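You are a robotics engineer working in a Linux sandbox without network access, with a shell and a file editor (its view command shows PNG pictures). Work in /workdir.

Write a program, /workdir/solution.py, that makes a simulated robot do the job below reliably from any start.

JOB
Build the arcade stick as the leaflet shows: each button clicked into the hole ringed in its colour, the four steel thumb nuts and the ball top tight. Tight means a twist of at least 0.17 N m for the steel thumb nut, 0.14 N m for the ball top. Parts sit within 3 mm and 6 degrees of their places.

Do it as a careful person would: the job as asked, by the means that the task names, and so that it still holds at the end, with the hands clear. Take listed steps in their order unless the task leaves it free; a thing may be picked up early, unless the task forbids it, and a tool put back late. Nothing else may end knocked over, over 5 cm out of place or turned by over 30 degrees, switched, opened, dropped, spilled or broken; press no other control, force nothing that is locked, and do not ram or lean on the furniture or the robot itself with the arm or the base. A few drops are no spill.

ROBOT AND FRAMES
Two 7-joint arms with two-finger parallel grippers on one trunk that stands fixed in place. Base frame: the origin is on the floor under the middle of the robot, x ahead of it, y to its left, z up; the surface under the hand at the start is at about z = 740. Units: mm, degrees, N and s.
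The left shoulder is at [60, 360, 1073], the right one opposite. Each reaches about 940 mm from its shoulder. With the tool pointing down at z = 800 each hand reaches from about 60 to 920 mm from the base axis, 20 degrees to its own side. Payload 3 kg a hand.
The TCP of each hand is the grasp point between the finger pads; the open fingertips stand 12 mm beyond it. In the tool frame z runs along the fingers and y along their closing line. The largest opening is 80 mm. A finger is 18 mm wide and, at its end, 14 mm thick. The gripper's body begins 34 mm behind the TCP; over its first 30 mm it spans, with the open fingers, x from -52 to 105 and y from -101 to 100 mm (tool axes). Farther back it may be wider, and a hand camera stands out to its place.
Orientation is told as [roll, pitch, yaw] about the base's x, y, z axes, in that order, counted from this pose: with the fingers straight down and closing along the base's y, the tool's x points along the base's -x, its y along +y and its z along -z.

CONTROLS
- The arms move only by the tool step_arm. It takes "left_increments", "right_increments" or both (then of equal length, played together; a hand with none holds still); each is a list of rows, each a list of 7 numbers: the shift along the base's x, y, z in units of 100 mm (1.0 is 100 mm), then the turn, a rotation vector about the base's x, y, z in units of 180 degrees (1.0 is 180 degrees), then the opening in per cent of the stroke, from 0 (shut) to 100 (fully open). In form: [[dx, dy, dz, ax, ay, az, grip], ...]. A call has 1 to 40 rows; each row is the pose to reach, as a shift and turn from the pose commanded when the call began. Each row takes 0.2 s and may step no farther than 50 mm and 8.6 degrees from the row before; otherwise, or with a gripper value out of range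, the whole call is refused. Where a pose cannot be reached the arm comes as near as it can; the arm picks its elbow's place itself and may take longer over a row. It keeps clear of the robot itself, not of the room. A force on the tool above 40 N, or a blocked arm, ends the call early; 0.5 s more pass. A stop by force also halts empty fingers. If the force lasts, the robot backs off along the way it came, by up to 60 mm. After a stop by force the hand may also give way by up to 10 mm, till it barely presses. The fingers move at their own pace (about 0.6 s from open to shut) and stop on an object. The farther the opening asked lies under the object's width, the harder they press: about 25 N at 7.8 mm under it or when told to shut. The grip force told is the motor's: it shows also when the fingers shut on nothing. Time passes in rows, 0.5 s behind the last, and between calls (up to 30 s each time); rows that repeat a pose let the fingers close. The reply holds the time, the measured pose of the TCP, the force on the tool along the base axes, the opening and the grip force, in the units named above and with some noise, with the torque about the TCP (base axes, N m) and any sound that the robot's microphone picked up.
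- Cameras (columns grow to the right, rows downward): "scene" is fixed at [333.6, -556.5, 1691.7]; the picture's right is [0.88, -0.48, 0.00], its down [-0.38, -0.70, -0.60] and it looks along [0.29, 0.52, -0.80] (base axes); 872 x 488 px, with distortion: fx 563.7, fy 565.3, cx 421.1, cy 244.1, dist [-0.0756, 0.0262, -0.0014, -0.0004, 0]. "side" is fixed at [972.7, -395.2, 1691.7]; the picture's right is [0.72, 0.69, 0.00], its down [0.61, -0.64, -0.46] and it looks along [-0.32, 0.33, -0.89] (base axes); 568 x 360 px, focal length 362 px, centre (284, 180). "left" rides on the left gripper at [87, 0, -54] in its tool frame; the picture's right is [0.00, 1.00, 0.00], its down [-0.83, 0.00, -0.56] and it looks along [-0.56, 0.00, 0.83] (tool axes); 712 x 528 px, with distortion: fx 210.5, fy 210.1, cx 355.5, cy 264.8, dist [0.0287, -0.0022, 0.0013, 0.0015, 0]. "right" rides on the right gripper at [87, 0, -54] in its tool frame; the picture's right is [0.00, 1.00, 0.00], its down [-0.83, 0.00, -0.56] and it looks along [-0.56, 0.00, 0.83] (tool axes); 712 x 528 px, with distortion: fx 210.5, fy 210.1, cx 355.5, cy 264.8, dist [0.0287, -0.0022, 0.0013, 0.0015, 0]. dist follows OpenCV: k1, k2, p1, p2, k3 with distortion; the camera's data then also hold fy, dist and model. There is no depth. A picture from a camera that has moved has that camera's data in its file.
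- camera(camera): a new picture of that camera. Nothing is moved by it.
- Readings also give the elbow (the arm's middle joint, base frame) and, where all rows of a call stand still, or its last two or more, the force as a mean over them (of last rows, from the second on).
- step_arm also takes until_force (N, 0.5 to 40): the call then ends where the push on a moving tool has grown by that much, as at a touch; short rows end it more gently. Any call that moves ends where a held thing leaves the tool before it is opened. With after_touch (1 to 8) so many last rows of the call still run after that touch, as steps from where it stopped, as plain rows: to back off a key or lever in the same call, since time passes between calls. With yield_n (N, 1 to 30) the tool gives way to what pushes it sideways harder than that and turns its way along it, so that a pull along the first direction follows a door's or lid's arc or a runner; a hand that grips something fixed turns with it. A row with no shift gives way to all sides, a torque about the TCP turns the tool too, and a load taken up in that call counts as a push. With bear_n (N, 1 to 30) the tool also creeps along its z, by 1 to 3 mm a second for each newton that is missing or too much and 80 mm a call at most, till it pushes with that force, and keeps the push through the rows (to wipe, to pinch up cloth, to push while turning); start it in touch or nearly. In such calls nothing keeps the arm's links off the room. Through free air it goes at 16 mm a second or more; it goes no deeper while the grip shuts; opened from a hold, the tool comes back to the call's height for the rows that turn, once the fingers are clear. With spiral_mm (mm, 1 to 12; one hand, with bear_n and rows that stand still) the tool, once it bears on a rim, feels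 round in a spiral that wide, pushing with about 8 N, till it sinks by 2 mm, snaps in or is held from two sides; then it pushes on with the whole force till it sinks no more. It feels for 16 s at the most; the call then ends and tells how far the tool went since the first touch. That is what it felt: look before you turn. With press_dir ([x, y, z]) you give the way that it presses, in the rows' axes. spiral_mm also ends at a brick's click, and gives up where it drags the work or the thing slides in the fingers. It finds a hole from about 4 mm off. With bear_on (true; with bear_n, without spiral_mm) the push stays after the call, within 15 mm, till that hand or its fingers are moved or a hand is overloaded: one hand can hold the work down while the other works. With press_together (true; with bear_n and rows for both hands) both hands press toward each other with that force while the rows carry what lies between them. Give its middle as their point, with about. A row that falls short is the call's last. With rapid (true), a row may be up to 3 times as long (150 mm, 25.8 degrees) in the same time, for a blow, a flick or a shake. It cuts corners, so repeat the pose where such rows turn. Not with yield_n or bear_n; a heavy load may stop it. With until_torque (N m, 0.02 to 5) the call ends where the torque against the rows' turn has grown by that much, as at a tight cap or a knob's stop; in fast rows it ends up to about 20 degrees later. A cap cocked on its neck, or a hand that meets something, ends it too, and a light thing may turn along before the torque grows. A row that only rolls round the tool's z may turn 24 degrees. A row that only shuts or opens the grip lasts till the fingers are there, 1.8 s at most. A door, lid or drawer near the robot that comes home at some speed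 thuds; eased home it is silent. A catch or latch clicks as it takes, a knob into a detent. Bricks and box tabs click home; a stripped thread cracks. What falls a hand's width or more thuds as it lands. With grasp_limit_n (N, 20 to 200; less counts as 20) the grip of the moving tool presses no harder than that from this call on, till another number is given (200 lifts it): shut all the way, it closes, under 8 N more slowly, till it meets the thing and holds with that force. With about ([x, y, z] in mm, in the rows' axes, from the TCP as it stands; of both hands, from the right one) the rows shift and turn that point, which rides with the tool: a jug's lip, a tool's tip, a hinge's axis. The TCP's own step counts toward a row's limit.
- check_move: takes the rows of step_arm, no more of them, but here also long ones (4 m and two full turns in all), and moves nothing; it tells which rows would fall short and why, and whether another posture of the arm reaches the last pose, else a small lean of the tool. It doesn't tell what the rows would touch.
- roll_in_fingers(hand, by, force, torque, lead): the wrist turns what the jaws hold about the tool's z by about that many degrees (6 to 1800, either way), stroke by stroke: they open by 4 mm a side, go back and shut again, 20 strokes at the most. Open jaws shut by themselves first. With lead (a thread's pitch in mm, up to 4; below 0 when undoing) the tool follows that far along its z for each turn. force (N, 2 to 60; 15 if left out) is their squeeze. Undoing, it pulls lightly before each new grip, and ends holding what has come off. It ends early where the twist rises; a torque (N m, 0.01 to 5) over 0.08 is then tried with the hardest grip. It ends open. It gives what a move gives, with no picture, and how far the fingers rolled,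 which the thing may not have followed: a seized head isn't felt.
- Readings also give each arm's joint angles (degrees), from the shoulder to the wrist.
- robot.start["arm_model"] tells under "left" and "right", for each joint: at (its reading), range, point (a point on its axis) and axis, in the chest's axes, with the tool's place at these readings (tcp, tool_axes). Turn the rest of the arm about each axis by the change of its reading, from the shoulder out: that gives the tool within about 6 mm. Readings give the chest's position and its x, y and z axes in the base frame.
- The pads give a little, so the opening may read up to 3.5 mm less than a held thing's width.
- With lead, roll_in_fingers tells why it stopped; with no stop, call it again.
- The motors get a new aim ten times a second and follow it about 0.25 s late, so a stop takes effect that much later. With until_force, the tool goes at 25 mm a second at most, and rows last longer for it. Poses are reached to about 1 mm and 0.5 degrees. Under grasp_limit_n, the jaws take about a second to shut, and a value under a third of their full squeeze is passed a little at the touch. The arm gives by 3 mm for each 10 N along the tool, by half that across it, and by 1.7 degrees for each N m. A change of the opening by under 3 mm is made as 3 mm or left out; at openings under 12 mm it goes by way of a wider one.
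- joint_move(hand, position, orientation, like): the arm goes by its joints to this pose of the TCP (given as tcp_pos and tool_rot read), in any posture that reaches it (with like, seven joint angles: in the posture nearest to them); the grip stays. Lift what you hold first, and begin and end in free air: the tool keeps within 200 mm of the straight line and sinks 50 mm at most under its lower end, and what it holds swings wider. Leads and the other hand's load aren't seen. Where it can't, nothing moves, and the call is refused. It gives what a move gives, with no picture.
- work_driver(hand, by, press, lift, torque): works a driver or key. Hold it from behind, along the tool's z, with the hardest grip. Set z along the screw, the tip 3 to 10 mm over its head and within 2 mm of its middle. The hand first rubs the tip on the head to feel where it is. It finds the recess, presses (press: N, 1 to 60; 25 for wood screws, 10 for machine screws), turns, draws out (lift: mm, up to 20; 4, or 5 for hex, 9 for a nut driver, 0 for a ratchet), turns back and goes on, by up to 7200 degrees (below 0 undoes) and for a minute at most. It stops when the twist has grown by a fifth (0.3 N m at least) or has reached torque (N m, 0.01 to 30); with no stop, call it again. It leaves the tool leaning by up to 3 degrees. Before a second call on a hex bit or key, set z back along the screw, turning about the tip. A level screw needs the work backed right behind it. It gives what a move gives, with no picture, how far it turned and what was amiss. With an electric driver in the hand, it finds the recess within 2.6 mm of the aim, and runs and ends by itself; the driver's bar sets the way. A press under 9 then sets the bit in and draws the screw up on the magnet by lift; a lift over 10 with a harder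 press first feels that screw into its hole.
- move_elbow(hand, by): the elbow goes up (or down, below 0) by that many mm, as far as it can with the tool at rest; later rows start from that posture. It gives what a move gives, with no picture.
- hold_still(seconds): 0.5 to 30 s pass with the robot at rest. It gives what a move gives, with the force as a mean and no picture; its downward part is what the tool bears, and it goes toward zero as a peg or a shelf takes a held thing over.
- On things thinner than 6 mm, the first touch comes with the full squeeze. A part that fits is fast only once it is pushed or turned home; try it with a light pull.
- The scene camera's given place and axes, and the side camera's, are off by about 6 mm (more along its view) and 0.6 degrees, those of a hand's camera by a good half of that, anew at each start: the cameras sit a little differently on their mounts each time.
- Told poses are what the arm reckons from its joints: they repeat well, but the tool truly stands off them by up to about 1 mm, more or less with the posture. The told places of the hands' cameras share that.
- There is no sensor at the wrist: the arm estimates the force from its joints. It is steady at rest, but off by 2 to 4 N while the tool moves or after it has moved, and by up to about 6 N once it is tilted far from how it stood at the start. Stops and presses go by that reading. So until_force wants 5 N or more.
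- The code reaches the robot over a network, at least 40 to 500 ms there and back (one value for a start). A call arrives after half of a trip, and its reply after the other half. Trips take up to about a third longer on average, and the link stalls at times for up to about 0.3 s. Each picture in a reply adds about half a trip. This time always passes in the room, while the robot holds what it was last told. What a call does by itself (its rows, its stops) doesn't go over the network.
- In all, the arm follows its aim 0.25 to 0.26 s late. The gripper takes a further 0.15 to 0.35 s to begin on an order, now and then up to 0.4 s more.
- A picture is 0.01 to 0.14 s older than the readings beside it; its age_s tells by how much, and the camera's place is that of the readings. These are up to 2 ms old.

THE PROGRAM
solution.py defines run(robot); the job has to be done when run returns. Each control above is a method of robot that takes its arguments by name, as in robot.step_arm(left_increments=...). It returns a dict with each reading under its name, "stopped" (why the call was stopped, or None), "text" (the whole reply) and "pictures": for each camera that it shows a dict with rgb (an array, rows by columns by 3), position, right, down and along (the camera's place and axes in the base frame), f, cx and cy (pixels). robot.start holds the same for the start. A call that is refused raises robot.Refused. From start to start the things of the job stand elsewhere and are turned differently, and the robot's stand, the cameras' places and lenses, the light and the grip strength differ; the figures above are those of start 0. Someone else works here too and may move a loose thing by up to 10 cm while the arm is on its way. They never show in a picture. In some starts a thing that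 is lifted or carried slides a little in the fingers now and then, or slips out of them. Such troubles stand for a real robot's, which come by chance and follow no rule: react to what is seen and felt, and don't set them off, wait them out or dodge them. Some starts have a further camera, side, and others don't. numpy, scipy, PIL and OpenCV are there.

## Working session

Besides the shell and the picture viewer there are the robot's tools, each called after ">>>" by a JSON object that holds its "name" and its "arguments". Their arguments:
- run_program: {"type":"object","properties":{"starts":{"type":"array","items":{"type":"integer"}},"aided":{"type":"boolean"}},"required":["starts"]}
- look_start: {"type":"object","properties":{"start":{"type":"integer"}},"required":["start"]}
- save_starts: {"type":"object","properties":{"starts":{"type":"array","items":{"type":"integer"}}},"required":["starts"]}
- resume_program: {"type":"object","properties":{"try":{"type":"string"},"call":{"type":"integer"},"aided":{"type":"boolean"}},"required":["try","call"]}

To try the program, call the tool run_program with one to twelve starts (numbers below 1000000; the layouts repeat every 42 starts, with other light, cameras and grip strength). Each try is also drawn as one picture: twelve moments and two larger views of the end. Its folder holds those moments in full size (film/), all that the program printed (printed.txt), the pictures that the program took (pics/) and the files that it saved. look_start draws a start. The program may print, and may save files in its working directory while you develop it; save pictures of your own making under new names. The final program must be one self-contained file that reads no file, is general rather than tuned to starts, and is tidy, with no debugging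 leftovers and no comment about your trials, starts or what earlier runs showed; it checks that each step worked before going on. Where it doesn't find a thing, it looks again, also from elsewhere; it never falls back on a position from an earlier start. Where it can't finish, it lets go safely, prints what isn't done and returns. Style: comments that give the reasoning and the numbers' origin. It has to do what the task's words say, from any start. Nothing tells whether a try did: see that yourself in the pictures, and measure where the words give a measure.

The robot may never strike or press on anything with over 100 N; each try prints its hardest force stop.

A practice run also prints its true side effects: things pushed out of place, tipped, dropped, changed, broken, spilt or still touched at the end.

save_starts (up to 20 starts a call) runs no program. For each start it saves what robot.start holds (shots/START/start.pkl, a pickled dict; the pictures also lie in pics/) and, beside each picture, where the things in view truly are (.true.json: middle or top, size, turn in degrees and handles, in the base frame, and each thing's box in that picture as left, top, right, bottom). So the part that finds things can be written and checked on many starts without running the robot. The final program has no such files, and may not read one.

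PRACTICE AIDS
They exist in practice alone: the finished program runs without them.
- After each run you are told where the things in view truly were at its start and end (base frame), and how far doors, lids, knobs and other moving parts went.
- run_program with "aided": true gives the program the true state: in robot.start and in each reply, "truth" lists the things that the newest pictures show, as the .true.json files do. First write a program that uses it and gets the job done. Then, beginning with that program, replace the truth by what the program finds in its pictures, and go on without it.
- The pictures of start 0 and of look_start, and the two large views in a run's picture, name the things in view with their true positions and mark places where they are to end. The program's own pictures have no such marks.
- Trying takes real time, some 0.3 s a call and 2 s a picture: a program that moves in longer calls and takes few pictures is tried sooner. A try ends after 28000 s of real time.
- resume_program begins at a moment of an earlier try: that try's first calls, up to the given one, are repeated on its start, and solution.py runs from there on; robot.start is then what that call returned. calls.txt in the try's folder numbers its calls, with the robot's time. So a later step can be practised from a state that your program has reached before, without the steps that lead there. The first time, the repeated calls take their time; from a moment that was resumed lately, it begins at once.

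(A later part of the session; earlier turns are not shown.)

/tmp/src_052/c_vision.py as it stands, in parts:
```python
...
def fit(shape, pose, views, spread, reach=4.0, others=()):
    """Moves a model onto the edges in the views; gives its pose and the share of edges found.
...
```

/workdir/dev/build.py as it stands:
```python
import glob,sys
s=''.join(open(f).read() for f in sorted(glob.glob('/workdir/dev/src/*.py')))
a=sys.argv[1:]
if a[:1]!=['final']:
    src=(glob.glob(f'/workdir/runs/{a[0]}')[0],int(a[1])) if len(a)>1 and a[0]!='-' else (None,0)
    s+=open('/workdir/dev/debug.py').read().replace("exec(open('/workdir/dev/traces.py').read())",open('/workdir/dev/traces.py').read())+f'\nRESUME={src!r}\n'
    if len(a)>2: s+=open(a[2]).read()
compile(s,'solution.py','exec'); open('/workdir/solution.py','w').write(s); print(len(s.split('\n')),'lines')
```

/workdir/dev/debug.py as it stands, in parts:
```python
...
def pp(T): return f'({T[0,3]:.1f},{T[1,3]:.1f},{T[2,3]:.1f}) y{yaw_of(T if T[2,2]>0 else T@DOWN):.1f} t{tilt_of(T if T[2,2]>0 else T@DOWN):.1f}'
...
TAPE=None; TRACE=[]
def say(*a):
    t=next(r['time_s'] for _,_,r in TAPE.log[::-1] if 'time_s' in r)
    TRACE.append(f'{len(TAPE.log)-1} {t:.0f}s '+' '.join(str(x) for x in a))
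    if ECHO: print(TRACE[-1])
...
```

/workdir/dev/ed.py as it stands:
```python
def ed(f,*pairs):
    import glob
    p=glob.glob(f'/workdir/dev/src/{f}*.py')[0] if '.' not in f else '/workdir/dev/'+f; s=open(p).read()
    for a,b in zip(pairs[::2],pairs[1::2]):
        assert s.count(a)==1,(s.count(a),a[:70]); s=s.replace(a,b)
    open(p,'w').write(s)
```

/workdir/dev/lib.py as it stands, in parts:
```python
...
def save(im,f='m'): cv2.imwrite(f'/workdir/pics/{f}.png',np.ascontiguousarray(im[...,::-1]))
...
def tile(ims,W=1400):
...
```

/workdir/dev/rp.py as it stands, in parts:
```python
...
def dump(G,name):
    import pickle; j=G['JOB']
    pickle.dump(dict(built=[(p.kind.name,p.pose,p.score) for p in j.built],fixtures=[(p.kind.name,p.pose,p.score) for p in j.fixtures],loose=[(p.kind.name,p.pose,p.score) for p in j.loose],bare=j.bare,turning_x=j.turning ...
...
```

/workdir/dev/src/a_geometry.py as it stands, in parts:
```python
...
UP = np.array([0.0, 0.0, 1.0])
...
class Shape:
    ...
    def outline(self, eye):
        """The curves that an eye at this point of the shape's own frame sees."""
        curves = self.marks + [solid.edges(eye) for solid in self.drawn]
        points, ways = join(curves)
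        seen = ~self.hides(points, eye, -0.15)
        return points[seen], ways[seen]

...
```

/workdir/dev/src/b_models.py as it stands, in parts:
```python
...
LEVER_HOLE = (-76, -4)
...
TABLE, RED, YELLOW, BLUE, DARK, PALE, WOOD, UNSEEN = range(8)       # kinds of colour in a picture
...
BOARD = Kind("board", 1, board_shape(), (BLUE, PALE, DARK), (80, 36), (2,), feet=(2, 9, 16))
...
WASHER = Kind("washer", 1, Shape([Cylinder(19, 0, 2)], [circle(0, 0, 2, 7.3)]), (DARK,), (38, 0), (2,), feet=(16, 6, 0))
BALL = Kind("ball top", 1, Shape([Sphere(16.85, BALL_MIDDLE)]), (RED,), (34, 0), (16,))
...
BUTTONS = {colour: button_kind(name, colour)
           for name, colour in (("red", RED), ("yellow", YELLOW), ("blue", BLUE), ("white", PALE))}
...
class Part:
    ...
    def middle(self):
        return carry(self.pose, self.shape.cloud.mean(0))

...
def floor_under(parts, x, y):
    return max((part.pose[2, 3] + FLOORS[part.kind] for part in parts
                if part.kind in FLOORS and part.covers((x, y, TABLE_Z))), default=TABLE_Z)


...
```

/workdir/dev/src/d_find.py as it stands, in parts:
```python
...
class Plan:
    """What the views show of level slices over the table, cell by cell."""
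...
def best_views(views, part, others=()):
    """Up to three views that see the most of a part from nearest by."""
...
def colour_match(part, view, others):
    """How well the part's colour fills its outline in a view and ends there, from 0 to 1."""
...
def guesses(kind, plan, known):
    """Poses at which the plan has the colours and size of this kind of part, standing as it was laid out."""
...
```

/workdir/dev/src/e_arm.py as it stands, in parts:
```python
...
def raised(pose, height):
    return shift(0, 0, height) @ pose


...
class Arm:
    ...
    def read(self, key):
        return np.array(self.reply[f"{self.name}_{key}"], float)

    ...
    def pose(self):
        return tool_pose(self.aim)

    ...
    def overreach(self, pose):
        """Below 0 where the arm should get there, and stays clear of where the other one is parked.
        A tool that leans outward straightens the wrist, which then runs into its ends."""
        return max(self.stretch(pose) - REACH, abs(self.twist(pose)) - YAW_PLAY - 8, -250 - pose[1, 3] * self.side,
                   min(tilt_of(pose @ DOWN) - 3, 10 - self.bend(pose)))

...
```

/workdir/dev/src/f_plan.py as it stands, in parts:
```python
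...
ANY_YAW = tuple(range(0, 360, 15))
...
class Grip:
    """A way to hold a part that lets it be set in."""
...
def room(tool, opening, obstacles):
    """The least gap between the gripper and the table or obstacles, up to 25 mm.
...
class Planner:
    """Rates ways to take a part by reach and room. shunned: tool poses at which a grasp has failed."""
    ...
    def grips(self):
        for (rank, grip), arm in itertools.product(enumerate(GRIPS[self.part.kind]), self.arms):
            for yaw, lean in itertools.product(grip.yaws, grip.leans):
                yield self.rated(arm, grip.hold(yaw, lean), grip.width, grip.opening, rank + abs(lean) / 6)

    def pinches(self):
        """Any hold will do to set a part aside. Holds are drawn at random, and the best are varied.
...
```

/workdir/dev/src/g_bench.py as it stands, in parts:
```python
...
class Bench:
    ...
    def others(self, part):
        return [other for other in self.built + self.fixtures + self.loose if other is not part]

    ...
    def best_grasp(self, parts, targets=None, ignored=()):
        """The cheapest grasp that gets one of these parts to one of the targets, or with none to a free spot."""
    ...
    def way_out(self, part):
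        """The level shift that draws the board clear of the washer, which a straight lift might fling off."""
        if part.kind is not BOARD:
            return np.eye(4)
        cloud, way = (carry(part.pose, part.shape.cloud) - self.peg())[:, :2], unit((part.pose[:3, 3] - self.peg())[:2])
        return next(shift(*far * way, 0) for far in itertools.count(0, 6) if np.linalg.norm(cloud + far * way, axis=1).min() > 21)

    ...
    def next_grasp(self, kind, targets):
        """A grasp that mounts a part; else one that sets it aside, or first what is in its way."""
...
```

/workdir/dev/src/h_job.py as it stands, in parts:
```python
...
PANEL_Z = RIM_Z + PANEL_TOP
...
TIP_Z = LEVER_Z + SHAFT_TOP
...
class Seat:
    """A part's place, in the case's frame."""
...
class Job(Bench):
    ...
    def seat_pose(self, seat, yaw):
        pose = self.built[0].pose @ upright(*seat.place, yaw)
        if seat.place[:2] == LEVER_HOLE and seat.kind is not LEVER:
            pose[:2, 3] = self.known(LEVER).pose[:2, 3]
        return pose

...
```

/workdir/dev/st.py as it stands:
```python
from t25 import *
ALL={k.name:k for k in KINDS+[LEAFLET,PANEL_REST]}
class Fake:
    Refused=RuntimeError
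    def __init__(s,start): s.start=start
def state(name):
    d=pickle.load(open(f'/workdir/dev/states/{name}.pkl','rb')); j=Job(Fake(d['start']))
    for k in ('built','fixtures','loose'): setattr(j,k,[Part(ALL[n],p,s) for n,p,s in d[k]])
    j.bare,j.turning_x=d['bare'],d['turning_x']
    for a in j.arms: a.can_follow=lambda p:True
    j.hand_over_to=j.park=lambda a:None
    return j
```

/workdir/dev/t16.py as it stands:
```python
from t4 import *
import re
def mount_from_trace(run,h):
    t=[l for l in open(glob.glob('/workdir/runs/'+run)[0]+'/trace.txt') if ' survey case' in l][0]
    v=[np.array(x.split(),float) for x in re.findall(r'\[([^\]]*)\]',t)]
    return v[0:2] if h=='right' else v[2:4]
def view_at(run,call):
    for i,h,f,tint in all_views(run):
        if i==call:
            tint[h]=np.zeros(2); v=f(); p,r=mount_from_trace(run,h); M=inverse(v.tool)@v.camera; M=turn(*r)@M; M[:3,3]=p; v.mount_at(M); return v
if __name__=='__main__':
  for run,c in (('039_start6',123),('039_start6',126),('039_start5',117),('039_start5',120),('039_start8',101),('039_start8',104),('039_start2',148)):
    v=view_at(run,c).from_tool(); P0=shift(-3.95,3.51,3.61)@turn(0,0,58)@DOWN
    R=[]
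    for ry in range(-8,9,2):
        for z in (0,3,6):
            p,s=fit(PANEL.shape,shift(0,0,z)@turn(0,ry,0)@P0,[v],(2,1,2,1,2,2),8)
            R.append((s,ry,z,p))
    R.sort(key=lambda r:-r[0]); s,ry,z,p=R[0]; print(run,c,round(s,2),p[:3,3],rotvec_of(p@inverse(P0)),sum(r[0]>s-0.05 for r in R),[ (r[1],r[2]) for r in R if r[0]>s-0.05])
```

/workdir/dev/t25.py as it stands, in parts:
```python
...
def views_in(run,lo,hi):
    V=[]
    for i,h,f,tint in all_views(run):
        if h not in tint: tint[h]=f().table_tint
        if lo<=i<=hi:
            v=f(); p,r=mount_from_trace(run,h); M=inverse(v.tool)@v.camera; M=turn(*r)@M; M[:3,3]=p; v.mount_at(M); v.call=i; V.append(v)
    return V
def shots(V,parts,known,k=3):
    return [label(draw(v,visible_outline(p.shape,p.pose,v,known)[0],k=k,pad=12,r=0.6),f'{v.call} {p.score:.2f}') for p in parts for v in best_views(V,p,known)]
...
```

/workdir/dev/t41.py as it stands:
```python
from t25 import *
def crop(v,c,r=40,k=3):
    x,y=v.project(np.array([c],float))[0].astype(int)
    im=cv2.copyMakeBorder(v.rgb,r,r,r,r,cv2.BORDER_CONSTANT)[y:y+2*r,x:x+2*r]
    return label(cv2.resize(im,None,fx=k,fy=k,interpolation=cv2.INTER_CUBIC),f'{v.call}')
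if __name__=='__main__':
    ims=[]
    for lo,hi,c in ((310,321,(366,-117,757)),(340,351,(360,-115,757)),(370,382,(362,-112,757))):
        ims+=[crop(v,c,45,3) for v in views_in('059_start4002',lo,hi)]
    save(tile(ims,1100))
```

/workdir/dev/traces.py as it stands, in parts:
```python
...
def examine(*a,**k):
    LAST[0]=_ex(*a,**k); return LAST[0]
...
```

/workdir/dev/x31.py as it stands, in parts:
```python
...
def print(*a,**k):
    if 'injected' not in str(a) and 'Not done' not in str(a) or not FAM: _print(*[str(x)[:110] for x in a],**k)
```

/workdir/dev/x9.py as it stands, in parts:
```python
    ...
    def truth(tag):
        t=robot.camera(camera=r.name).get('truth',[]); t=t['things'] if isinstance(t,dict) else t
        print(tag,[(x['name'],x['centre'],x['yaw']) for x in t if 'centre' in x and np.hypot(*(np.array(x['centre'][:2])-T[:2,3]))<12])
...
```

```bash
cd /workdir/dev; cat tr.sh; cat x31.py; cat t25.py t31.py t33.py; sleep 60; cat /tmp/a.txt; ls states
```

```text
#!/bin/bash
grep -v " touch \| locate\|check_held\|lift_elbow\|take_stock" /workdir/runs/$1/trace.txt | awk -v a=$2 -v b=$3 '$1>=a && $1<=b' | cut -c1-${4:-150}

import random,re
START=int(re.search(r'start(\d+)',os.getcwd()).group(1)); RNG=random.Random(START); FAM=START//1000
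ODDS={1:lambda k:0 if k in (BOARD,LEVER,PANEL) else 0.5 if k.name.endswith('button') and k is not BUTTONS[PALE] else 1,
      2:lambda k:k in (BOARD,LEVER), 3:lambda k:k is PANEL, 4:lambda k:k in (SLEEVE,WASHER,BALL)}.get(FAM,lambda k:0)
ARMED=[False]
def real(kind):
    out={}
    for n,k,r in TAPE.log[-12:]:
        t=r.get('truth') or []; t=t['things'] if isinstance(t,dict) else t
        for x in t:
            if 'centre' in x and all(w in x['name'] for w in kind.name.split()): out[tuple(x['centre'])]=(x['tilt'],x['yaw'])
    return ' '.join(f'{c[0]:.0f},{c[1]:.0f},{c[2]:.0f}/t{t[0]}' for c,t in out.items())
_pick=Bench.pick
def pick(s,g):
    ok=_pick(s,g)
    if ok and ARMED[0]: ARMED[0]=False; g.arm.fuse=RNG.choice([1,2,3]+list(range(1,19)))
    return ok
Bench.pick=pick
_play=Arm.play
def play(a,rows,**g):
    fuse=getattr(a,'fuse',None)
    if fuse is None or a.held is None or g: return _play(a,rows,**g)
    if fuse>=len(rows): a.fuse-=len(rows); return _play(a,rows,**g)
    kind=a.held.kind; a.held=None; a.fuse=None
    _play(a,rows[:fuse]+[(aim,a.held_width+8) for aim,_ in rows[fuse:fuse+3]])
    say('INJECT',kind.name,pp(a.told())); LASTKIND[0]=kind
    raise Trouble(f'injected drop')
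Arm.play=play; LASTKIND=[None]
_rec=Job.recover
def recover(s):
    _rec(s); k=LASTKIND[0]
    if k: say('BELIEF',k.name,' '.join(f'{p.middle.round()}/t{tilt_of(p.pose):.0f}/{p.score:.2f}' for p in s.loose if p.kind is k),'TRUE',real(k))
Job.recover=recover
_insist=Job.insist
def insist(s,seat):
    ARMED[0]=RNG.random()<ODDS(seat.kind)
    if FAM in (4,5) and (seat.kind is NUT or seat.kind.name.endswith('button')): return
    try: _insist(s,seat)
    except Trouble as e:
        if not FAM or seat.kind is PANEL: raise
        print('FAILED',seat.kind.name,e); say('FAILED',seat.kind.name,e)
        try: s.unload(s.at_work)
        except Trouble: pass
    if (FAM,seat.kind) in ((2,LEVER),(3,PANEL),(6,BOARD)): raise Trouble('end of test')
Job.insist=insist
_print=print
def print(*a,**k):
    if 'injected' not in str(a) and 'Not done' not in str(a) or not FAM: _print(*[str(x)[:110] for x in a],**k)
from t16 import *
def views_in(run,lo,hi):
    V=[]
    for i,h,f,tint in all_views(run):
        if h not in tint: tint[h]=f().table_tint
        if lo<=i<=hi:
            v=f(); p,r=mount_from_trace(run,h); M=inverse(v.tool)@v.camera; M=turn(*r)@M; M[:3,3]=p; v.mount_at(M); v.call=i; V.append(v)
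    return V
def shots(V,parts,known,k=3):
    return [label(draw(v,visible_outline(p.shape,p.pose,v,known)[0],k=k,pad=12,r=0.6),f'{v.call} {p.score:.2f}') for p in parts for v in best_views(V,p,known)]
if __name__=='__main__':
  ims=[]
  for run,lo,hi,kind,c in (('049_start43',58,86,BOARD,(595,100.4)),('049_start46',83,110,BOARD,(595,100)),('049_start51',58,86,BOARD,(595,100.3)),('049_start45',627,634,BUTTONS[BLUE],(590,47))):
    V=views_in(run,lo,hi); known=[Part(CASE,upright(*c,740,-90))]
    if kind is not BOARD: known.append(Part(PANEL,upright(*c,786,-90)))
    t0=time.time(); P=find_parts(V,[kind],known,True); print(run,len(V),f'{time.time()-t0:.1f}s',[(p.middle,pp(p.pose),round(p.score,2)) for p in P])
    ims+=shots(V,P,known)
  save(tile(ims))
from t25 import *
RUNS=[f'049_start{s}' for s in (43,44,45,46,47,50,51)]+[f'053_start{s}' for s in (53,56,57,58)]
def survey_end(run): return int([l for l in open(f'/workdir/runs/{run}/trace.txt') if 'take_stock' in l][0].split()[0])
def sv(run):
    e=survey_end(run); V=views_in(run,0,e); return V[-19 if len(V)>20 else -18:]
def whites(run): return [t['centre'] for t in truth(int(run.split('start')[1])) if t['name'].startswith('white arcade')]
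if __name__=='__main__':
  ims=[]; K=BUTTONS[PALE]
  for run in RUNS:
    V=sv(run); plan=Plan(V); G=list(guesses(K,plan,[]))
    for c in whites(run):
        p=examine(K,upright(*c[:2],740),V,3); W=best_views(V,p)
        e=[fit(K.shape,p.pose,[v],(0.7,0.7,0.7,0.3,0.3,0.3),2)[1] for v in W]; cm=[colour_match(p,v,[]) for v in W]
        print(run,c[:2],'guess',round(min([gap(g,p.pose) for g in G],default=99)),round(p.score,2),np.array(e),np.array(cm))
        if p.score<0.5 or min([gap(g,p.pose) for g in G],default=99)>5:
            for v in W[:2]:
                pts=visible_outline(K.shape,p.pose,v)[0]; ims.append(label(draw(v,pts,k=3,pad=8,r=0.5,g=1),run[-2:]))
                w=copy.copy(v); w.rgb=PAL[v.colours]; ims.append(draw(w,pts,k=3,pad=8,r=0.5,g=1))
  ims and save(tile(ims))
from t31 import *
for run in RUNS:
    V=sv(run); t0=time.time(); P=find_parts(V,KINDS); T=truth(int(run.split('start')[1]))
    miss=[k.name for k in KINDS if k.count>sum(p.kind is k for p in P)]
    bad=[(p.kind.name,p.middle.round()) for p in P if p.kind not in (TRAY,CASE) and min(np.linalg.norm(p.middle[:2]-t['centre'][:2]) for t in T)>8]
    print(run,f'{time.time()-t0:.0f}s',miss,bad,min((round(p.score,2),p.kind.name) for p in P))
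board: the board has slipped out of the fingers
board: there is no way to grasp the board
70 152s DONE end
074_start3002_70.pkl
```

```bash
cd /workdir/dev; head -40 ../runs/074_start4002/trace.txt | cut -c1-260; cat ../runs/074_start4002/printed.txt | head -30 | cut -c1-200
```

```text
44 80s take_stock panel 567,404 0.78; board 725,-104 0.94; ball t 512,-273 1.00; yellow 783,-72 0.83; blue b 541,-218 0.78; thumb  677,-90 0.78; red bu 747,-243 0.78; thumb  601,-272 0.78; thumb  610,-61 0.76; thumb  691,-246 0.76; yellow 447,140 0.74; blue b 
67 146s take_stock panel 567,404 0.78; board 725,-104 0.94; ball t 512,-273 1.00; yellow 783,-72 0.83; blue b 541,-218 0.78; thumb  677,-90 0.78; red bu 747,-243 0.78; thumb  601,-272 0.78; thumb  610,-61 0.76; thumb  691,-246 0.76; yellow 447,140 0.74; blue b
67 146s search done
67 146s survey case (595.2,101.2,739.4) y-89.8 t0.1 mounts [ 86.8   -0.84 -49.57][-0.19 -0.04  0.32] [ 84.87   2.07 -53.92][-0.    0.25 -0.06]
69 152s best_grasp board mounting=True right cost 1.2 w43.2 at (710.4,-102.2,754.0) y-6.6 t0.4 to (575.9,56.1,768.3) y0.2 t0.1
71 158s follow (724.7,-104.4,739.3) y-96.6 t0.4 0.94 True
73 161s follow (724.7,-104.4,739.4) y-96.6 t0.4 0.94 True
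76 167s touch left -0.2 (710.5,-102.3,754.2) y-6.5 t0.6 F[0.3 0.9 0.2]  
78 169s fit_held [-15.01  -0.11  14.86] [ 0.02 -0.19 89.53] 0.83 w43.4 f21.9
78 169s pick ok
81 175s check_held [-15.03  -0.15  14.89] [ 0.42 -0.31 89.56] 0.95 w43.4
81 175s locate (595.8,99.5,740.0) y-89.8 t0.0
83 178s check_held [-15.02  -0.16  14.82] [-0.11 -0.59 89.59] 0.86 w43.4
86 184s touch left 3.2 (576.6,55.4,768.2) y-0.3 t0.5 F[0.6 0.6 4.9]  
86 184s lower ok
90 190s locate (595.9,99.9,740.3) y-89.9 t0.0
90 190s mount ok
93 198s best_grasp lever mounting=True left cost 0.8 w8.8 at (751.0,248.6,801.6) y-47.7 t0.0 to (591.8,175.9,808.3) y-74.9 t0.0
95 203s follow (752.7,245.9,739.5) y27.1 t0.0 0.49 True
97 205s follow (751.4,247.6,738.7) y27.4 t0.1 0.58 True
100 214s touch left -0.0 (751.4,247.3,800.7) y-47.5 t0.1 F[ 0.1 -1.2  0.7]  
102 216s fit_held [-0.4  -0.03 61.72] [ -0.04   0.02 -74.83] 0.61 w8.6 f22.5
102 216s pick ok
104 220s STOP step_arm stopped in row 8 (left hand): the held thing left the tool; the commanded pose is now the measured one
104 220s mount TROUBLE the lever has slipped out of the fingers
114 240s take_stock panel 567,404 0.78; ball t 512,-273 1.00; yellow 783,-72 0.83; blue b 541,-218 0.78; thumb  677,-90 0.78; red bu 747,-243 0.78; thumb  601,-272 0.78; thumb  610,-61 0.76; thumb  691,-246 0.76; yellow 447,140 0.74; blue b 442,-14 0.73; washe
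137 314s take_stock panel 567,404 0.78; ball t 512,-273 1.00; yellow 783,-72 0.83; blue b 541,-218 0.78; thumb  677,-90 0.78; red bu 747,-243 0.78; thumb  601,-272 0.78; thumb  610,-61 0.76; thumb  691,-246 0.76; yellow 447,140 0.74; blue b 442,-14 0.73; washe
137 314s search done
137 314s recover done
138 314s best_grasp lever mounting=True left cost 0.8 w8.8 at (712.0,199.9,801.4) y-45.6 t0.1 to (591.8,175.9,808.3) y-59.9 t0.0
140 332s follow (712.0,199.9,738.6) y14.5 t0.1 0.89 True
142 335s follow (712.1,199.9,738.7) y14.6 t0.1 0.73 True
144 342s touch left -0.1 (712.1,199.7,800.6) y-45.2 t0.2 F[-0.3 -1.1  0.4]  
146 344s fit_held [-0.22  0.18 61.53] [  0.09  -0.16 -60.89] 0.44 w8.8 f22.2
146 344s pick ok
149 350s check_held [-0.22  0.17 61.53] [  0.09  -0.16 -60.89] 0.52 w8.8
149 350s locate (595.2,101.0,739.2) y-89.9 t0.0
151 352s check_held [-0.23  0.16 60.78] [  0.09  -0.16 -60.89] 0.62 w8.8
155 360s touch left 4.7 (591.1,176.8,806.7) y-60.6 t0.1 F[-1.1 -1.3  1.2] stop 
155 360s lower ok
lever: the lever has slipped out of the fingers
ball top: it can't be stood on its flat
ball top: it can't be stood on its flat
ball top: it can't be stood on its flat
ball top: it can't be stood on its flat
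ball top: it can't be stood on its flat
FAILED ball top the ball top could not be set in
calls 370 real 721 cpu 237
```

```bash
cd /workdir/dev; (timeout 1500 python3 rp.py 074_start4004 254 > /tmp/b.txt 2>&1 &); cat > t48.py <<'E'
from t31 import *
run='074_start4002'; V=views_in(run,0,44)[-19:]; T=truth(4002%42)
print([(t['name'],t['centre']) for t in T if 'red' in t['name'] or 'ball' in t['name']])
ims=[]
plan=Plan(V)
for K in (BALL,BUTTONS[RED]):
    for g in guesses(K,plan,[]):
        p=examine(K,g,V,4+K.size[0]/25)
        if p.score>0.3:
            W=best_views(V,p); print(K.name,p.middle.round(),round(p.score,2),[round(fit(K.shape,p.pose,[v],(0.7,0.7,0.7,0.3,0.3,0.3),2)[1],2) for v in W],[round(colour_match(p,v,[]),2) for v in W])
            ims+=shots(V,[p],[],k=4)[:2]
save(tile(ims))
E
python3 t48.py
```

```text
[('red arcade button', [511.0, -272.0, 755.0]), ('red arcade button', [746.0, -243.0, 755.0])]
ball top [ 433. -189.  756.] 0.99 [np.float64(0.94), np.float64(1.0), np.float64(1.0)] [0.99, 1.0, 0.99]
ball top [ 512. -273.  756.] 1.0 [np.float64(1.0)] [1.0]
ball top [ 749. -243.  756.] 0.54 [np.float64(1.0), np.float64(0.56), np.float64(0.53)] [1.0, 0.97, 0.94]
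red button [ 431. -188.  757.] 0.37 [np.float64(0.42), np.float64(0.33), np.float64(0.4)] [0.93, 0.92, 0.88]
red button [ 512. -273.  758.] 0.97 [np.float64(0.97)] [1.0]
red button [ 747. -243.  757.] 0.78 [np.float64(0.69), np.float64(0.86), np.float64(0.8)] [0.99, 0.95, 0.97]
```

View /workdir/pics/m.png

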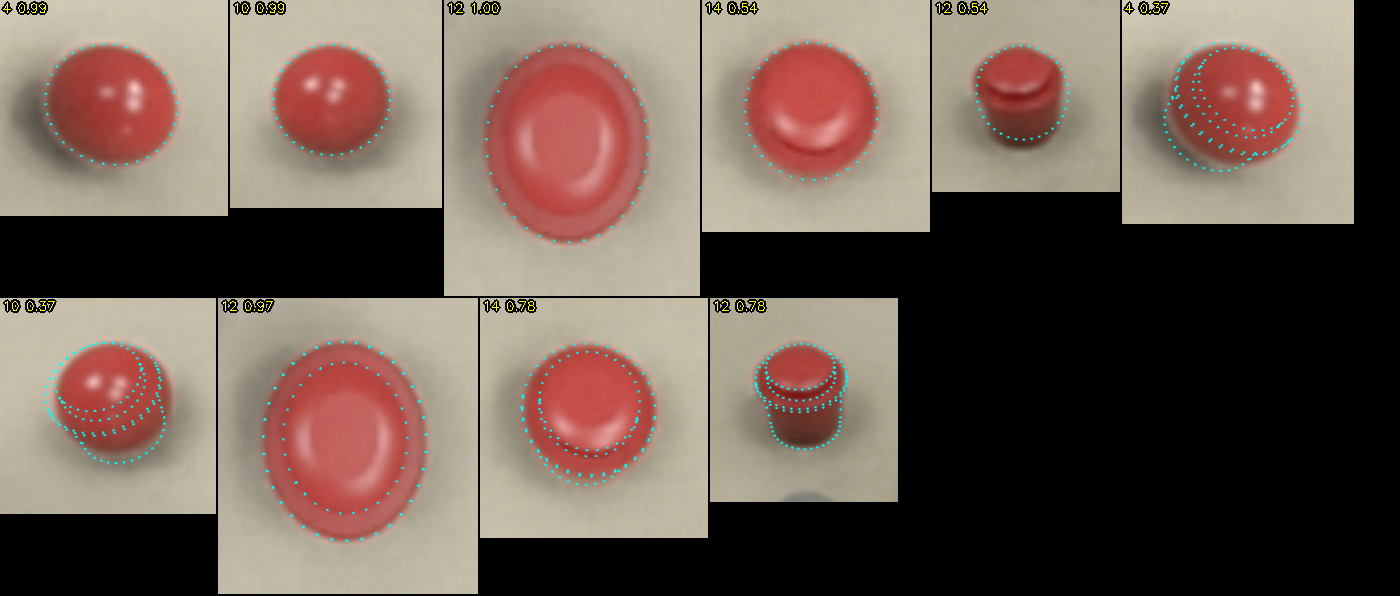

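```bash
cd /workdir/dev; cat > /tmp/e.py <<'E'
from ed import ed
ed('d',
'''def find_parts(views, kinds, known=()''',
'''def distinctness(part, findings, clash):
    """A finding counts for less where another kind fits too: from straight above, a button has the ball's outline."""
    return part.score - 0.5 * max((other.score for other in findings if other.kind is not part.kind and clash(part, other)), default=0)


def find_parts(views, kinds, known=()''',
'''        for part in sorted(findings, key=lambda part: -part.score):
            wanted = sum(other.kind is part.kind for other in parts) < part.kind.count
            if wanted and part.score > least and not any(clash(part, other) for other in parts):''',
'''        findings = [part for part in findings if part.score > least]
        for part in sorted(findings, key=lambda part: -distinctness(part, findings, clash)):
            wanted = sum(other.kind is part.kind for other in parts) < part.kind.count
            if wanted and not any(clash(part, other) for other in parts):''')
E
PYTHONPATH=. python3 /tmp/e.py; cat > t49.py <<'E'
from st import *
j=state('074_start3002_70')
for p in j.built+j.fixtures+j.loose: print(p.kind.name,pp(p.pose),round(p.score,2))
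E
python3 t49.py; ./tr.sh 074_start3002 44 80 220
```

```text
case (645.8,-99.5,740.3) yaw -89.9 tilt 0.1 0.74
leaflet (939.1,-128.8,875.9) yaw 0.0 tilt 65.0 1.0
tray (801.0,-138.2,739.7) yaw 87.8 tilt 0.0 0.69
panel (587.3,162.9,766.5) yaw -8.4 tilt 0.1 0.77
black button (557.5,-492.6,740.0) yaw 0.0 tilt 0.0 0.97
ball top (579.3,-262.3,740.5) yaw -0.0 tilt 0.0 0.93
red button (902.8,-472.8,739.2) yaw -0.0 tilt 0.0 0.86
yellow button (492.5,-451.6,739.4) yaw -0.0 tilt 0.0 0.81
yellow button (804.3,-518.5,739.2) yaw 0.0 tilt 0.0 0.79
thumb nut (751.1,-345.2,740.0) yaw -0.0 tilt 0.0 0.78
red button (516.2,-209.7,740.4) yaw -0.0 tilt 0.0 0.75
black button (756.7,-452.5,739.5) yaw 0.0 tilt 0.0 0.75
blue button (582.2,-391.7,739.6) yaw 0.0 tilt 0.0 0.73
lever (811.3,28.2,739.6) yaw 23.0 tilt 0.0 0.7
thumb nut (579.3,-324.3,740.3) yaw -0.0 tilt 0.0 0.7
sleeve (722.2,-495.4,740.2) yaw -0.0 tilt 0.0 0.69
blue button (512.8,-296.0,739.6) yaw 0.0 tilt 0.0 0.68
washer (797.5,-206.1,759.5) yaw -2.0 tilt 20.5 0.66
white button (684.6,-288.6,739.9) yaw 0.0 tilt 0.0 0.62
thumb nut (653.1,-417.2,740.2) yaw 0.0 tilt 0.0 0.61
thumb nut (803.1,-411.2,740.0) yaw 0.0 tilt 0.0 0.6
white button (815.5,-342.1,739.6) yaw 0.0 tilt 0.0 0.58
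44 77s survey case (645.8,-99.5,740.3) y-89.9 t0.1 mounts [ 86.22   2.26 -53.14][-0.14  0.22 -0.16] [ 84.49  -1.19 -54.05][-0.26  0.37  0.08]
47 107s can_follow NO right hand would fall short: row 21, 22 (row 21: joint 2, 7 at its end (1 is at the shoulder); short by 5.0 mm and 42.0 
48 107s best_grasp board mounting=True right cost 6.1 w43.2 at (786.6,-232.3,763.5) y-95.6 t21.6 to (627.6,-144.5,770.8) y0.1 t10.1
50 112s follow (785.2,-243.0,744.3) y174.3 t11.6 0.98 True
52 115s follow (785.2,-243.0,743.6) y174.4 t10.9 0.97 True
57 123s fit_held [-15.62   0.22  12.89] [-8.12 -7.97 90.57] 0.83 w43.3 f23.5
58 125s pick ok
60 132s STOP step_arm stopped in row 23 (right hand): the held thing left the tool; the commanded pose is now the measured one
60 132s mount TROUBLE the board has slipped out of the fingers
70 152s recover done
70 152s best_grasp board mounting=True none
70 152s best_grasp board mounting=False none
70 152s best_grasp board mounting=False none
70 152s mount TROUBLE there is no way to grasp the board
```

```bash
cd /workdir/dev; grep -n "BELIEF\|take_stock" ../runs/074_start3002/trace.txt | grep -o "^[0-9]*:[0-9]* \|board [^;]*;\|BELIEF.*" | head -20; cat ../runs/074_start3002/printed.txt | cut -c1-200 | head -20; cat t47.py; ls ../runs/074_start3002 ../runs/074_start3002/pics | head -60
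```

```text
1:44 
board 785,-242 0.96;
12:70 
19:81 
25:91 
31:101 
37:111 
65:160 
67:184 
70:184 
BELIEF panel [587. 164. 769.]/t0/0.84 TRUE 587,164,768/t0
board: the board has slipped out of the fingers
board: there is no way to grasp the board
board: there is no way to grasp the board
board: there is no way to grasp the board
board: there is no way to grasp the board
board: there is no way to grasp the board
FAILED board the board could not be set in
Stopped: end of test.
calls 210 real 540 cpu 223
from t41 import *
run=sys.argv[1]; V=views_in(run,int(sys.argv[2]),int(sys.argv[3]))
save((255*(tile([label(cv2.resize(v.rgb[100:528,156:556][::-1,::-1],None,fx=0.93,fy=0.93),v.call) for v in V],1500)/255.)**0.7).astype(np.uint8))
../runs/074_start3002:
calls.txt
film
film.png
log.pkl
pics
printed.txt
solution.py
trace.txt

../runs/074_start3002/pics:
000_left.json
000_left.png
000_right.json
000_right.png
000_scene.json
000_scene.png
000_side.json
000_side.png
005_right.json
005_right.png
008_right.json
008_right.png
010_right.json
010_right.png
013_right.json
013_right.png
015_right.json
015_right.png
018_right.json
018_right.png
020_right.json
020_right.png
022_right.json
022_right.png
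025_right.json
025_right.png
029_right.json
029_right.png
032_right.json
032_right.png
038_left.json
038_left.png
041_left.json
041_left.png
043_left.json
043_left.png
045_left.json
045_left.png
048_left.json
048_left.png
052_left.json
052_left.png
055_left.json
055_left.png
064_right.json
064_right.png
067_right.json
067_right.png
073_right.json
```

```bash
cd /workdir/dev; cat > t49.py <<'E'
from st import *
import rp
j=state('074_start3002_70')
V=views_in('074_start3002',61,70)
P=find_parts(V,[BOARD],j.others(None),True); print([(pp(p.pose),p.score) for p in P])
b=P[0]; j.loose.append(b)
save(tile(shots(V,P,[],k=3)+[v.rgb[100:528,156:556] for v in V]))
pickle.dump((b.pose,b.score),open('/tmp/b.pkl','wb'))
pl=Planner(j.arms,b,j.others(b),[],j.way_out(b)); print(j.way_out(b)[:3,3])
G=sorted(pl.grips(),key=lambda g:g.cost)
for g in G[:5]: print('grip',g.cost,g.arm.name,g.width,pp(g.tool),room(g.tool,g.opening,pl.nearby))
G=sorted(pl.pinches(),key=lambda g:g.cost)
for g in G[:8]: print('pinch',g.cost,g.arm.name,g.width,pp(g.tool),room(g.tool,g.opening,pl.nearby),g.arm.overreach(g.tool))
E
python3 t49.py
```

```text
[('(750.4,-126.3,754.9) yaw -92.2 tilt 171.0', 0.9565217391304348)]
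[-0.  0.  0.]
grip inf right 43.2 (769.6,-128.8,740.4) yaw -7.7 tilt 29.0 -353.3626963592735
grip inf right 43.2 (769.0,-128.7,740.7) yaw -7.7 tilt 24.0 -356.96164696077403
grip inf right 43.2 (768.3,-128.6,741.2) yaw -7.7 tilt 19.0 -356.7540891679255
grip inf right 43.2 (767.6,-128.5,741.7) yaw -7.6 tilt 14.0 -352.7416026208607
grip inf right 43.2 (766.9,-128.4,742.4) yaw -7.6 tilt 9.0 -344.9547247650082
pinch 41.19976431261772 right 35.41279344059599 (747.3,-152.7,760.1) yaw -162.3 tilt 177.0 5.29843397103798 -36.69732947460345
pinch 41.49149493886772 right 36.66648255406433 (746.2,-159.6,760.2) yaw 67.0 tilt 177.7 4.194513559444458 -31.458341908505986
pinch 41.499377945290696 right 36.76428239709624 (746.2,-159.7,760.9) yaw 72.8 tilt 176.1 4.321600240115186 -30.63806033921569
pinch 41.51910760216973 right 35.18103035519978 (747.0,-151.2,761.0) yaw 9.1 tilt 177.4 4.591853765592682 -30.050023063134198
pinch 41.6088656711686 right 37.79305301248094 (746.5,-161.6,760.7) yaw 70.6 tilt 176.0 3.9976420430332382 -30.75771089587419
pinch 41.61748072525234 right 35.73419322985542 (747.1,-150.8,761.2) yaw 50.0 tilt 175.8 4.3463994382348226 -29.18447246388083
pinch 41.64576284306323 right 35.08655692057046 (747.2,-151.2,761.2) yaw 83.0 tilt 175.9 4.812750617328334 -31.169722736541374
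pinch 41.688890035620936 right 35.23944653174301 (746.8,-151.3,762.1) yaw 23.0 tilt 175.0 4.725576789207025 -27.08567426194616
```

View /workdir/pics/m.png

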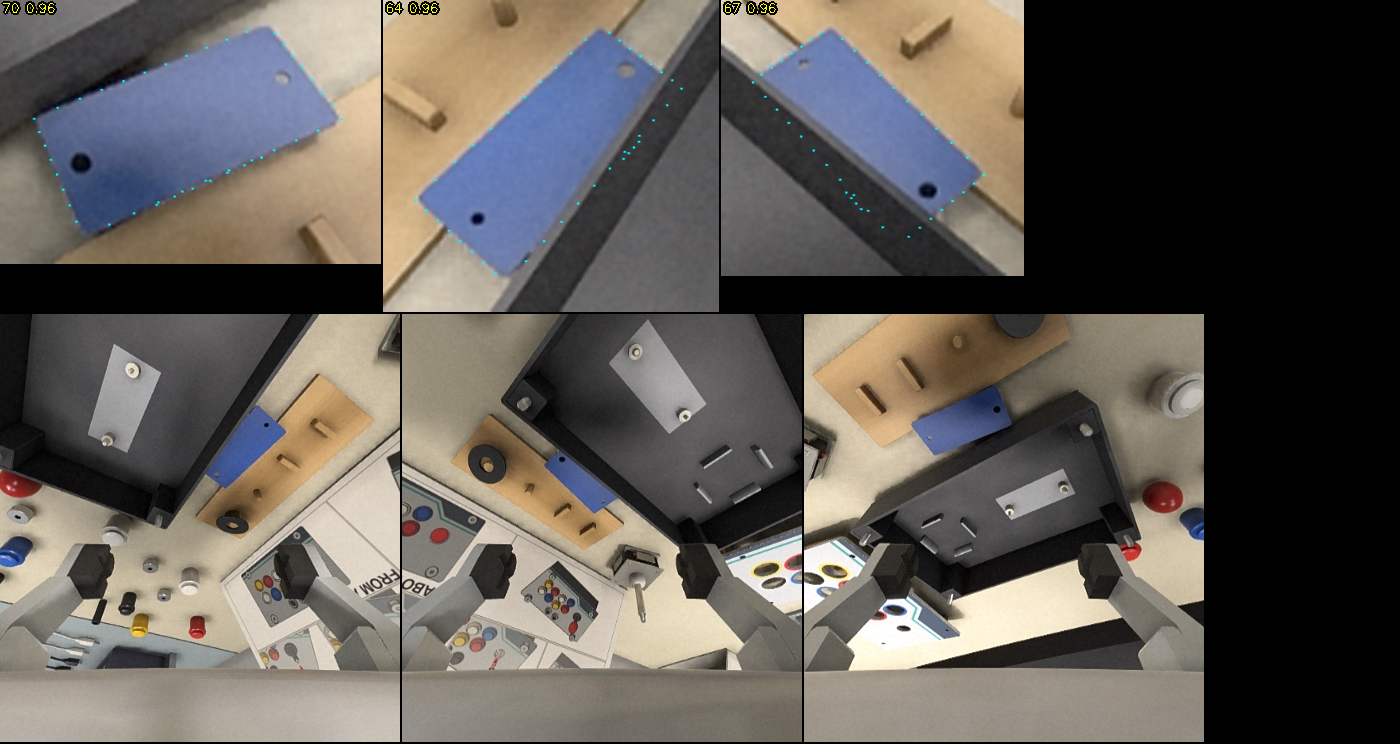

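```bash
cd /workdir/dev; cat /tmp/b.txt; ls states; ./tr.sh 074_start4004 225 275 200
```

```text
074_start3002_70.pkl
227 506s lower ok
231 512s mount ok
232 512s best_grasp washer mounting=True right cost 2.1 w36.4 at (750.2,-105.7,765.8) y140.1 t0.7 to (590.7,77.0,803.0) y90.3 t0.0
235 518s follow (750.3,-105.4,756.6) y-84.9 t0.7 0.76 True
237 521s follow (750.4,-105.5,755.7) y-84.9 t0.5 0.58 True
242 528s fit_held [-0.1  -0.02  8.87] [   0.11    0.01 -135.2 ] 0.44 w35.9 f38.0
242 528s pick ok
244 533s INJECT washer (641.7,77.0,839.3) y105.9 t0.3
244 533s mount TROUBLE injected drop
254 553s recover done
254 553s BELIEF washer [656.  55. 791.]/t0/0.65 TRUE 751,-106,782/t1 656,54,791/t0
254 553s best_grasp washer mounting=True none
254 553s best_grasp washer mounting=False none
254 553s best_grasp washer mounting=False none
254 553s mount TROUBLE there is no way to grasp the washer
264 602s recover done
264 602s BELIEF washer [656.  55. 791.]/t0/0.66 TRUE 656,54,791/t0
264 602s best_grasp washer mounting=True none
264 602s best_grasp washer mounting=False none
264 602s best_grasp washer mounting=False none
264 602s mount TROUBLE there is no way to grasp the washer
274 651s recover done
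274 651s BELIEF washer [656.  55. 791.]/t0/0.66 TRUE 656,54,791/t0
274 651s best_grasp washer mounting=True none
274 651s best_grasp washer mounting=False none
274 651s best_grasp washer mounting=False none
274 651s mount TROUBLE there is no way to grasp the washer
```

```bash
cd /workdir/dev; cat > /tmp/e.py <<'E'
from ed import ed
ed('f',
'''Grip((0, 0, 12), 36.4, 48)],   # off its peg, or off the table''',
'''Grip((0, 0, 11), 36.4, 48)],   # off its peg, or off a floor''',
'''        self.nearby = self.obstacles[np.linalg.norm(self.obstacles - part.pose[:3, 3], axis=1) < 220]
''',
'''        away = np.linalg.norm((self.obstacles - part.middle)[:, :2], axis=1)
        # The hand comes from above and can't get under anything, so what stands close by is filled downward.
        below = np.concatenate([self.obstacles[away < 80] - depth * UP for depth in (12, 25, 37)])
        self.nearby = np.concatenate([self.obstacles[away < 220], below[below[:, 2] > part.middle[2] - 8]])
''')
ed('g',
'''            others = [other for other in self.others(part) if other not in ignored]
''',
'''            others = [other for other in self.others(part) if other not in ignored]
            # Lying flat, the washer is taken with the fingertips pressed 1 mm onto its floor, which is no obstacle then.
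            sunk = floor_under(others, *part.middle[:2]) + 1.4 - part.pose[2, 3]
            if part.kind is WASHER and 0 < sunk < 5:
                part.pose = raised(part.pose, sunk)
''')
E
PYTHONPATH=. python3 /tmp/e.py; cat >> t49.py <<'E'
t0=time.time(); print(j.best_grasp([b]),time.time()-t0)
E
python3 t49.py | tail -9; cat /tmp/b.txt; ls states
```

```text
grip inf right 43.2 (766.9,-128.4,742.4) yaw -7.6 tilt 9.0 -344.9547247650082
pinch 137.27935142073866 right 35.09746400565071 (747.9,-145.1,761.6) yaw 80.3 tilt 133.5 -16.009193709159376 -16.32086806264968
pinch 138.28533125753037 right 35.25931999839811 (747.8,-145.8,761.0) yaw 79.7 tilt 133.4 -16.927125661184164 -16.71367261734111
pinch 139.12055951513392 right 35.210177888528236 (747.7,-144.8,761.1) yaw 76.2 tilt 133.0 -17.81394788394141 -13.664228852358349
pinch 139.1236385731991 right 35.19742543401101 (745.1,-168.8,758.8) yaw -94.2 tilt 126.1 -17.17922166831329 -23.63693402886726
pinch 139.14324364532516 right 35.48847301192684 (745.3,-168.8,757.2) yaw -94.0 tilt 127.7 -18.058923034578925 -23.69413513281799
pinch 139.17670576344446 right 35.72807125563027 (745.3,-168.6,758.2) yaw -96.5 tilt 127.9 -17.59656204669443 -23.5856339767482
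pinch 139.18200345220245 right 35.93899433660518 (745.9,-170.8,755.9) yaw -91.9 tilt 131.9 -16.790153162860634 -27.95114311250856
pinch 139.2850222079562 right 35.80402635270828 (745.5,-169.8,756.0) yaw -94.8 tilt 129.1 -17.863040045491744 -25.106830719201895
washer: there is no way to grasp the washer
254 553s DONE end
074_start3002_70.pkl
074_start4004_254.pklTraceback (most recent call last):
  File "debug", line 50, in g
  File "debug", line 38, in say
    def truth(s):
    
AttributeError: 'NoneType' object has no attribute 'log'

During handling of the above exception, another exception occurred:

Traceback (most recent call last):
  File "/workdir/dev/t49.py", line 14, in <module>
    t0=time.time(); print(j.best_grasp([b]),time.time()-t0)
                          ~~~~~~~~~~~~^^^^^
  File "debug", line 51, in g
  File "debug", line 38, in say
    def truth(s):
    
AttributeError: 'NoneType' object has no attribute 'log'
```

```bash
cd /workdir/dev; sed -n 25,60p debug.py; cat t16.py | head -20
```

```text
        def g(**k):
            n=len(s.log)
            if s.src and n<=s.upto:
                if n>=len(s.old): raise Done('end of tape')
                if s.old[n][0]!=name: raise Done(f'tape differs at {n}: {s.old[n][0]} vs {name}')
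                s.log.append(s.old[n]); return s.fill(n)
            if s.r is None: raise Done('end')
            r=getattr(s.r,name)(**k); s.log.append((name,k,s.strip(r,n)))
            if r.get('stopped') and 'until_force' not in k and 'until_torque' not in k: say('STOP',name,r['stopped'])
            return r
        return g
TAPE=None; TRACE=[]
def say(*a):
    t=next(r['time_s'] for _,_,r in TAPE.log[::-1] if 'time_s' in r)
    TRACE.append(f'{len(TAPE.log)-1} {t:.0f}s '+' '.join(str(x) for x in a))
    if ECHO: print(TRACE[-1])
ECHO=False
def trace(owner,name,show):
    if not hasattr(owner,name): return
    f=getattr(owner,name)
    def g(*a,**k):
        try: r=f(*a,**k)
        except Trouble as e: say(name,'TROUBLE',e); raise
        try:
            t=show(r,*a,**k)
            if t: say(name,t)
        except Exception as e: say(name,'trace error',repr(e))
        return r
    setattr(owner,name,g)
exec(open('/workdir/dev/traces.py').read())
_run=run
def run(robot,src=None,upto=0):
    global TAPE
    TAPE=Tape(robot,src or RESUME[0],upto or RESUME[1]); t0=time.time()
    try: _run(TAPE)
    except Done as e: say('DONE',e)
from t4 import *
import re
def mount_from_trace(run,h):
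    t=[l for l in open(glob.glob('/workdir/runs/'+run)[0]+'/trace.txt') if ' survey case' in l][0]
    v=[np.array(x.split(),float) for x in re.findall(r'\[([^\]]*)\]',t)]
    return v[0:2] if h=='right' else v[2:4]
def view_at(run,call):
    for i,h,f,tint in all_views(run):
        if i==call:
            tint[h]=np.zeros(2); v=f(); p,r=mount_from_trace(run,h); M=inverse(v.tool)@v.camera; M=turn(*r)@M; M[:3,3]=p; v.mount_at(M); return v
if __name__=='__main__':
  for run,c in (('039_start6',123),('039_start6',126),('039_start5',117),('039_start5',120),('039_start8',101),('039_start8',104),('039_start2',148)):
    v=view_at(run,c).from_tool(); P0=shift(-3.95,3.51,3.61)@turn(0,0,58)@DOWN
    R=[]
    for ry in range(-8,9,2):
        for z in (0,3,6):
            p,s=fit(PANEL.shape,shift(0,0,z)@turn(0,ry,0)@P0,[v],(2,1,2,1,2,2),8)
            R.append((s,ry,z,p))
    R.sort(key=lambda r:-r[0]); s,ry,z,p=R[0]; print(run,c,round(s,2),p[:3,3],rotvec_of(p@inverse(P0)),sum(r[0]>s-0.05 for r in R),[ (r[1],r[2]) for r in R if r[0]>s-0.05])
```

```bash
cd /workdir/dev; python3 - <<'E'
s=open('debug.py').read()
s=s.replace("def say(*a):\n","def say(*a):\n    if TAPE is None: return print(*a)\n"); open('debug.py','w').write(s)
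E
cat > t50.py <<'E'
from st import *
j=state('074_start4004_254'); V=views_in('074_start4004',245,254)
P=find_parts(V,[WASHER],j.others(None),True); j.loose+=P; print(pp(P[0].pose))
seat=Seat(WASHER, (*LEVER_HOLE, PANEL_Z), TIP_Z - PANEL_Z, 4)
g=j.next_grasp(WASHER,[raised(j.seat_pose(seat,y),4) for y in ANY_YAW])
E
python3 t50.py
```

```text
(656.2,54.9,789.7) yaw 0.0 tilt 0.2
best_grasp washer mounting=True right cost 2.6 w36.4 at (656.2,54.9,802.4) y30.0 t0.2 to (590.7,77.0,805.0) y90.3 t0.0
```

```bash
cd /workdir/dev; python3 build.py
```

```text
2200 lines
```

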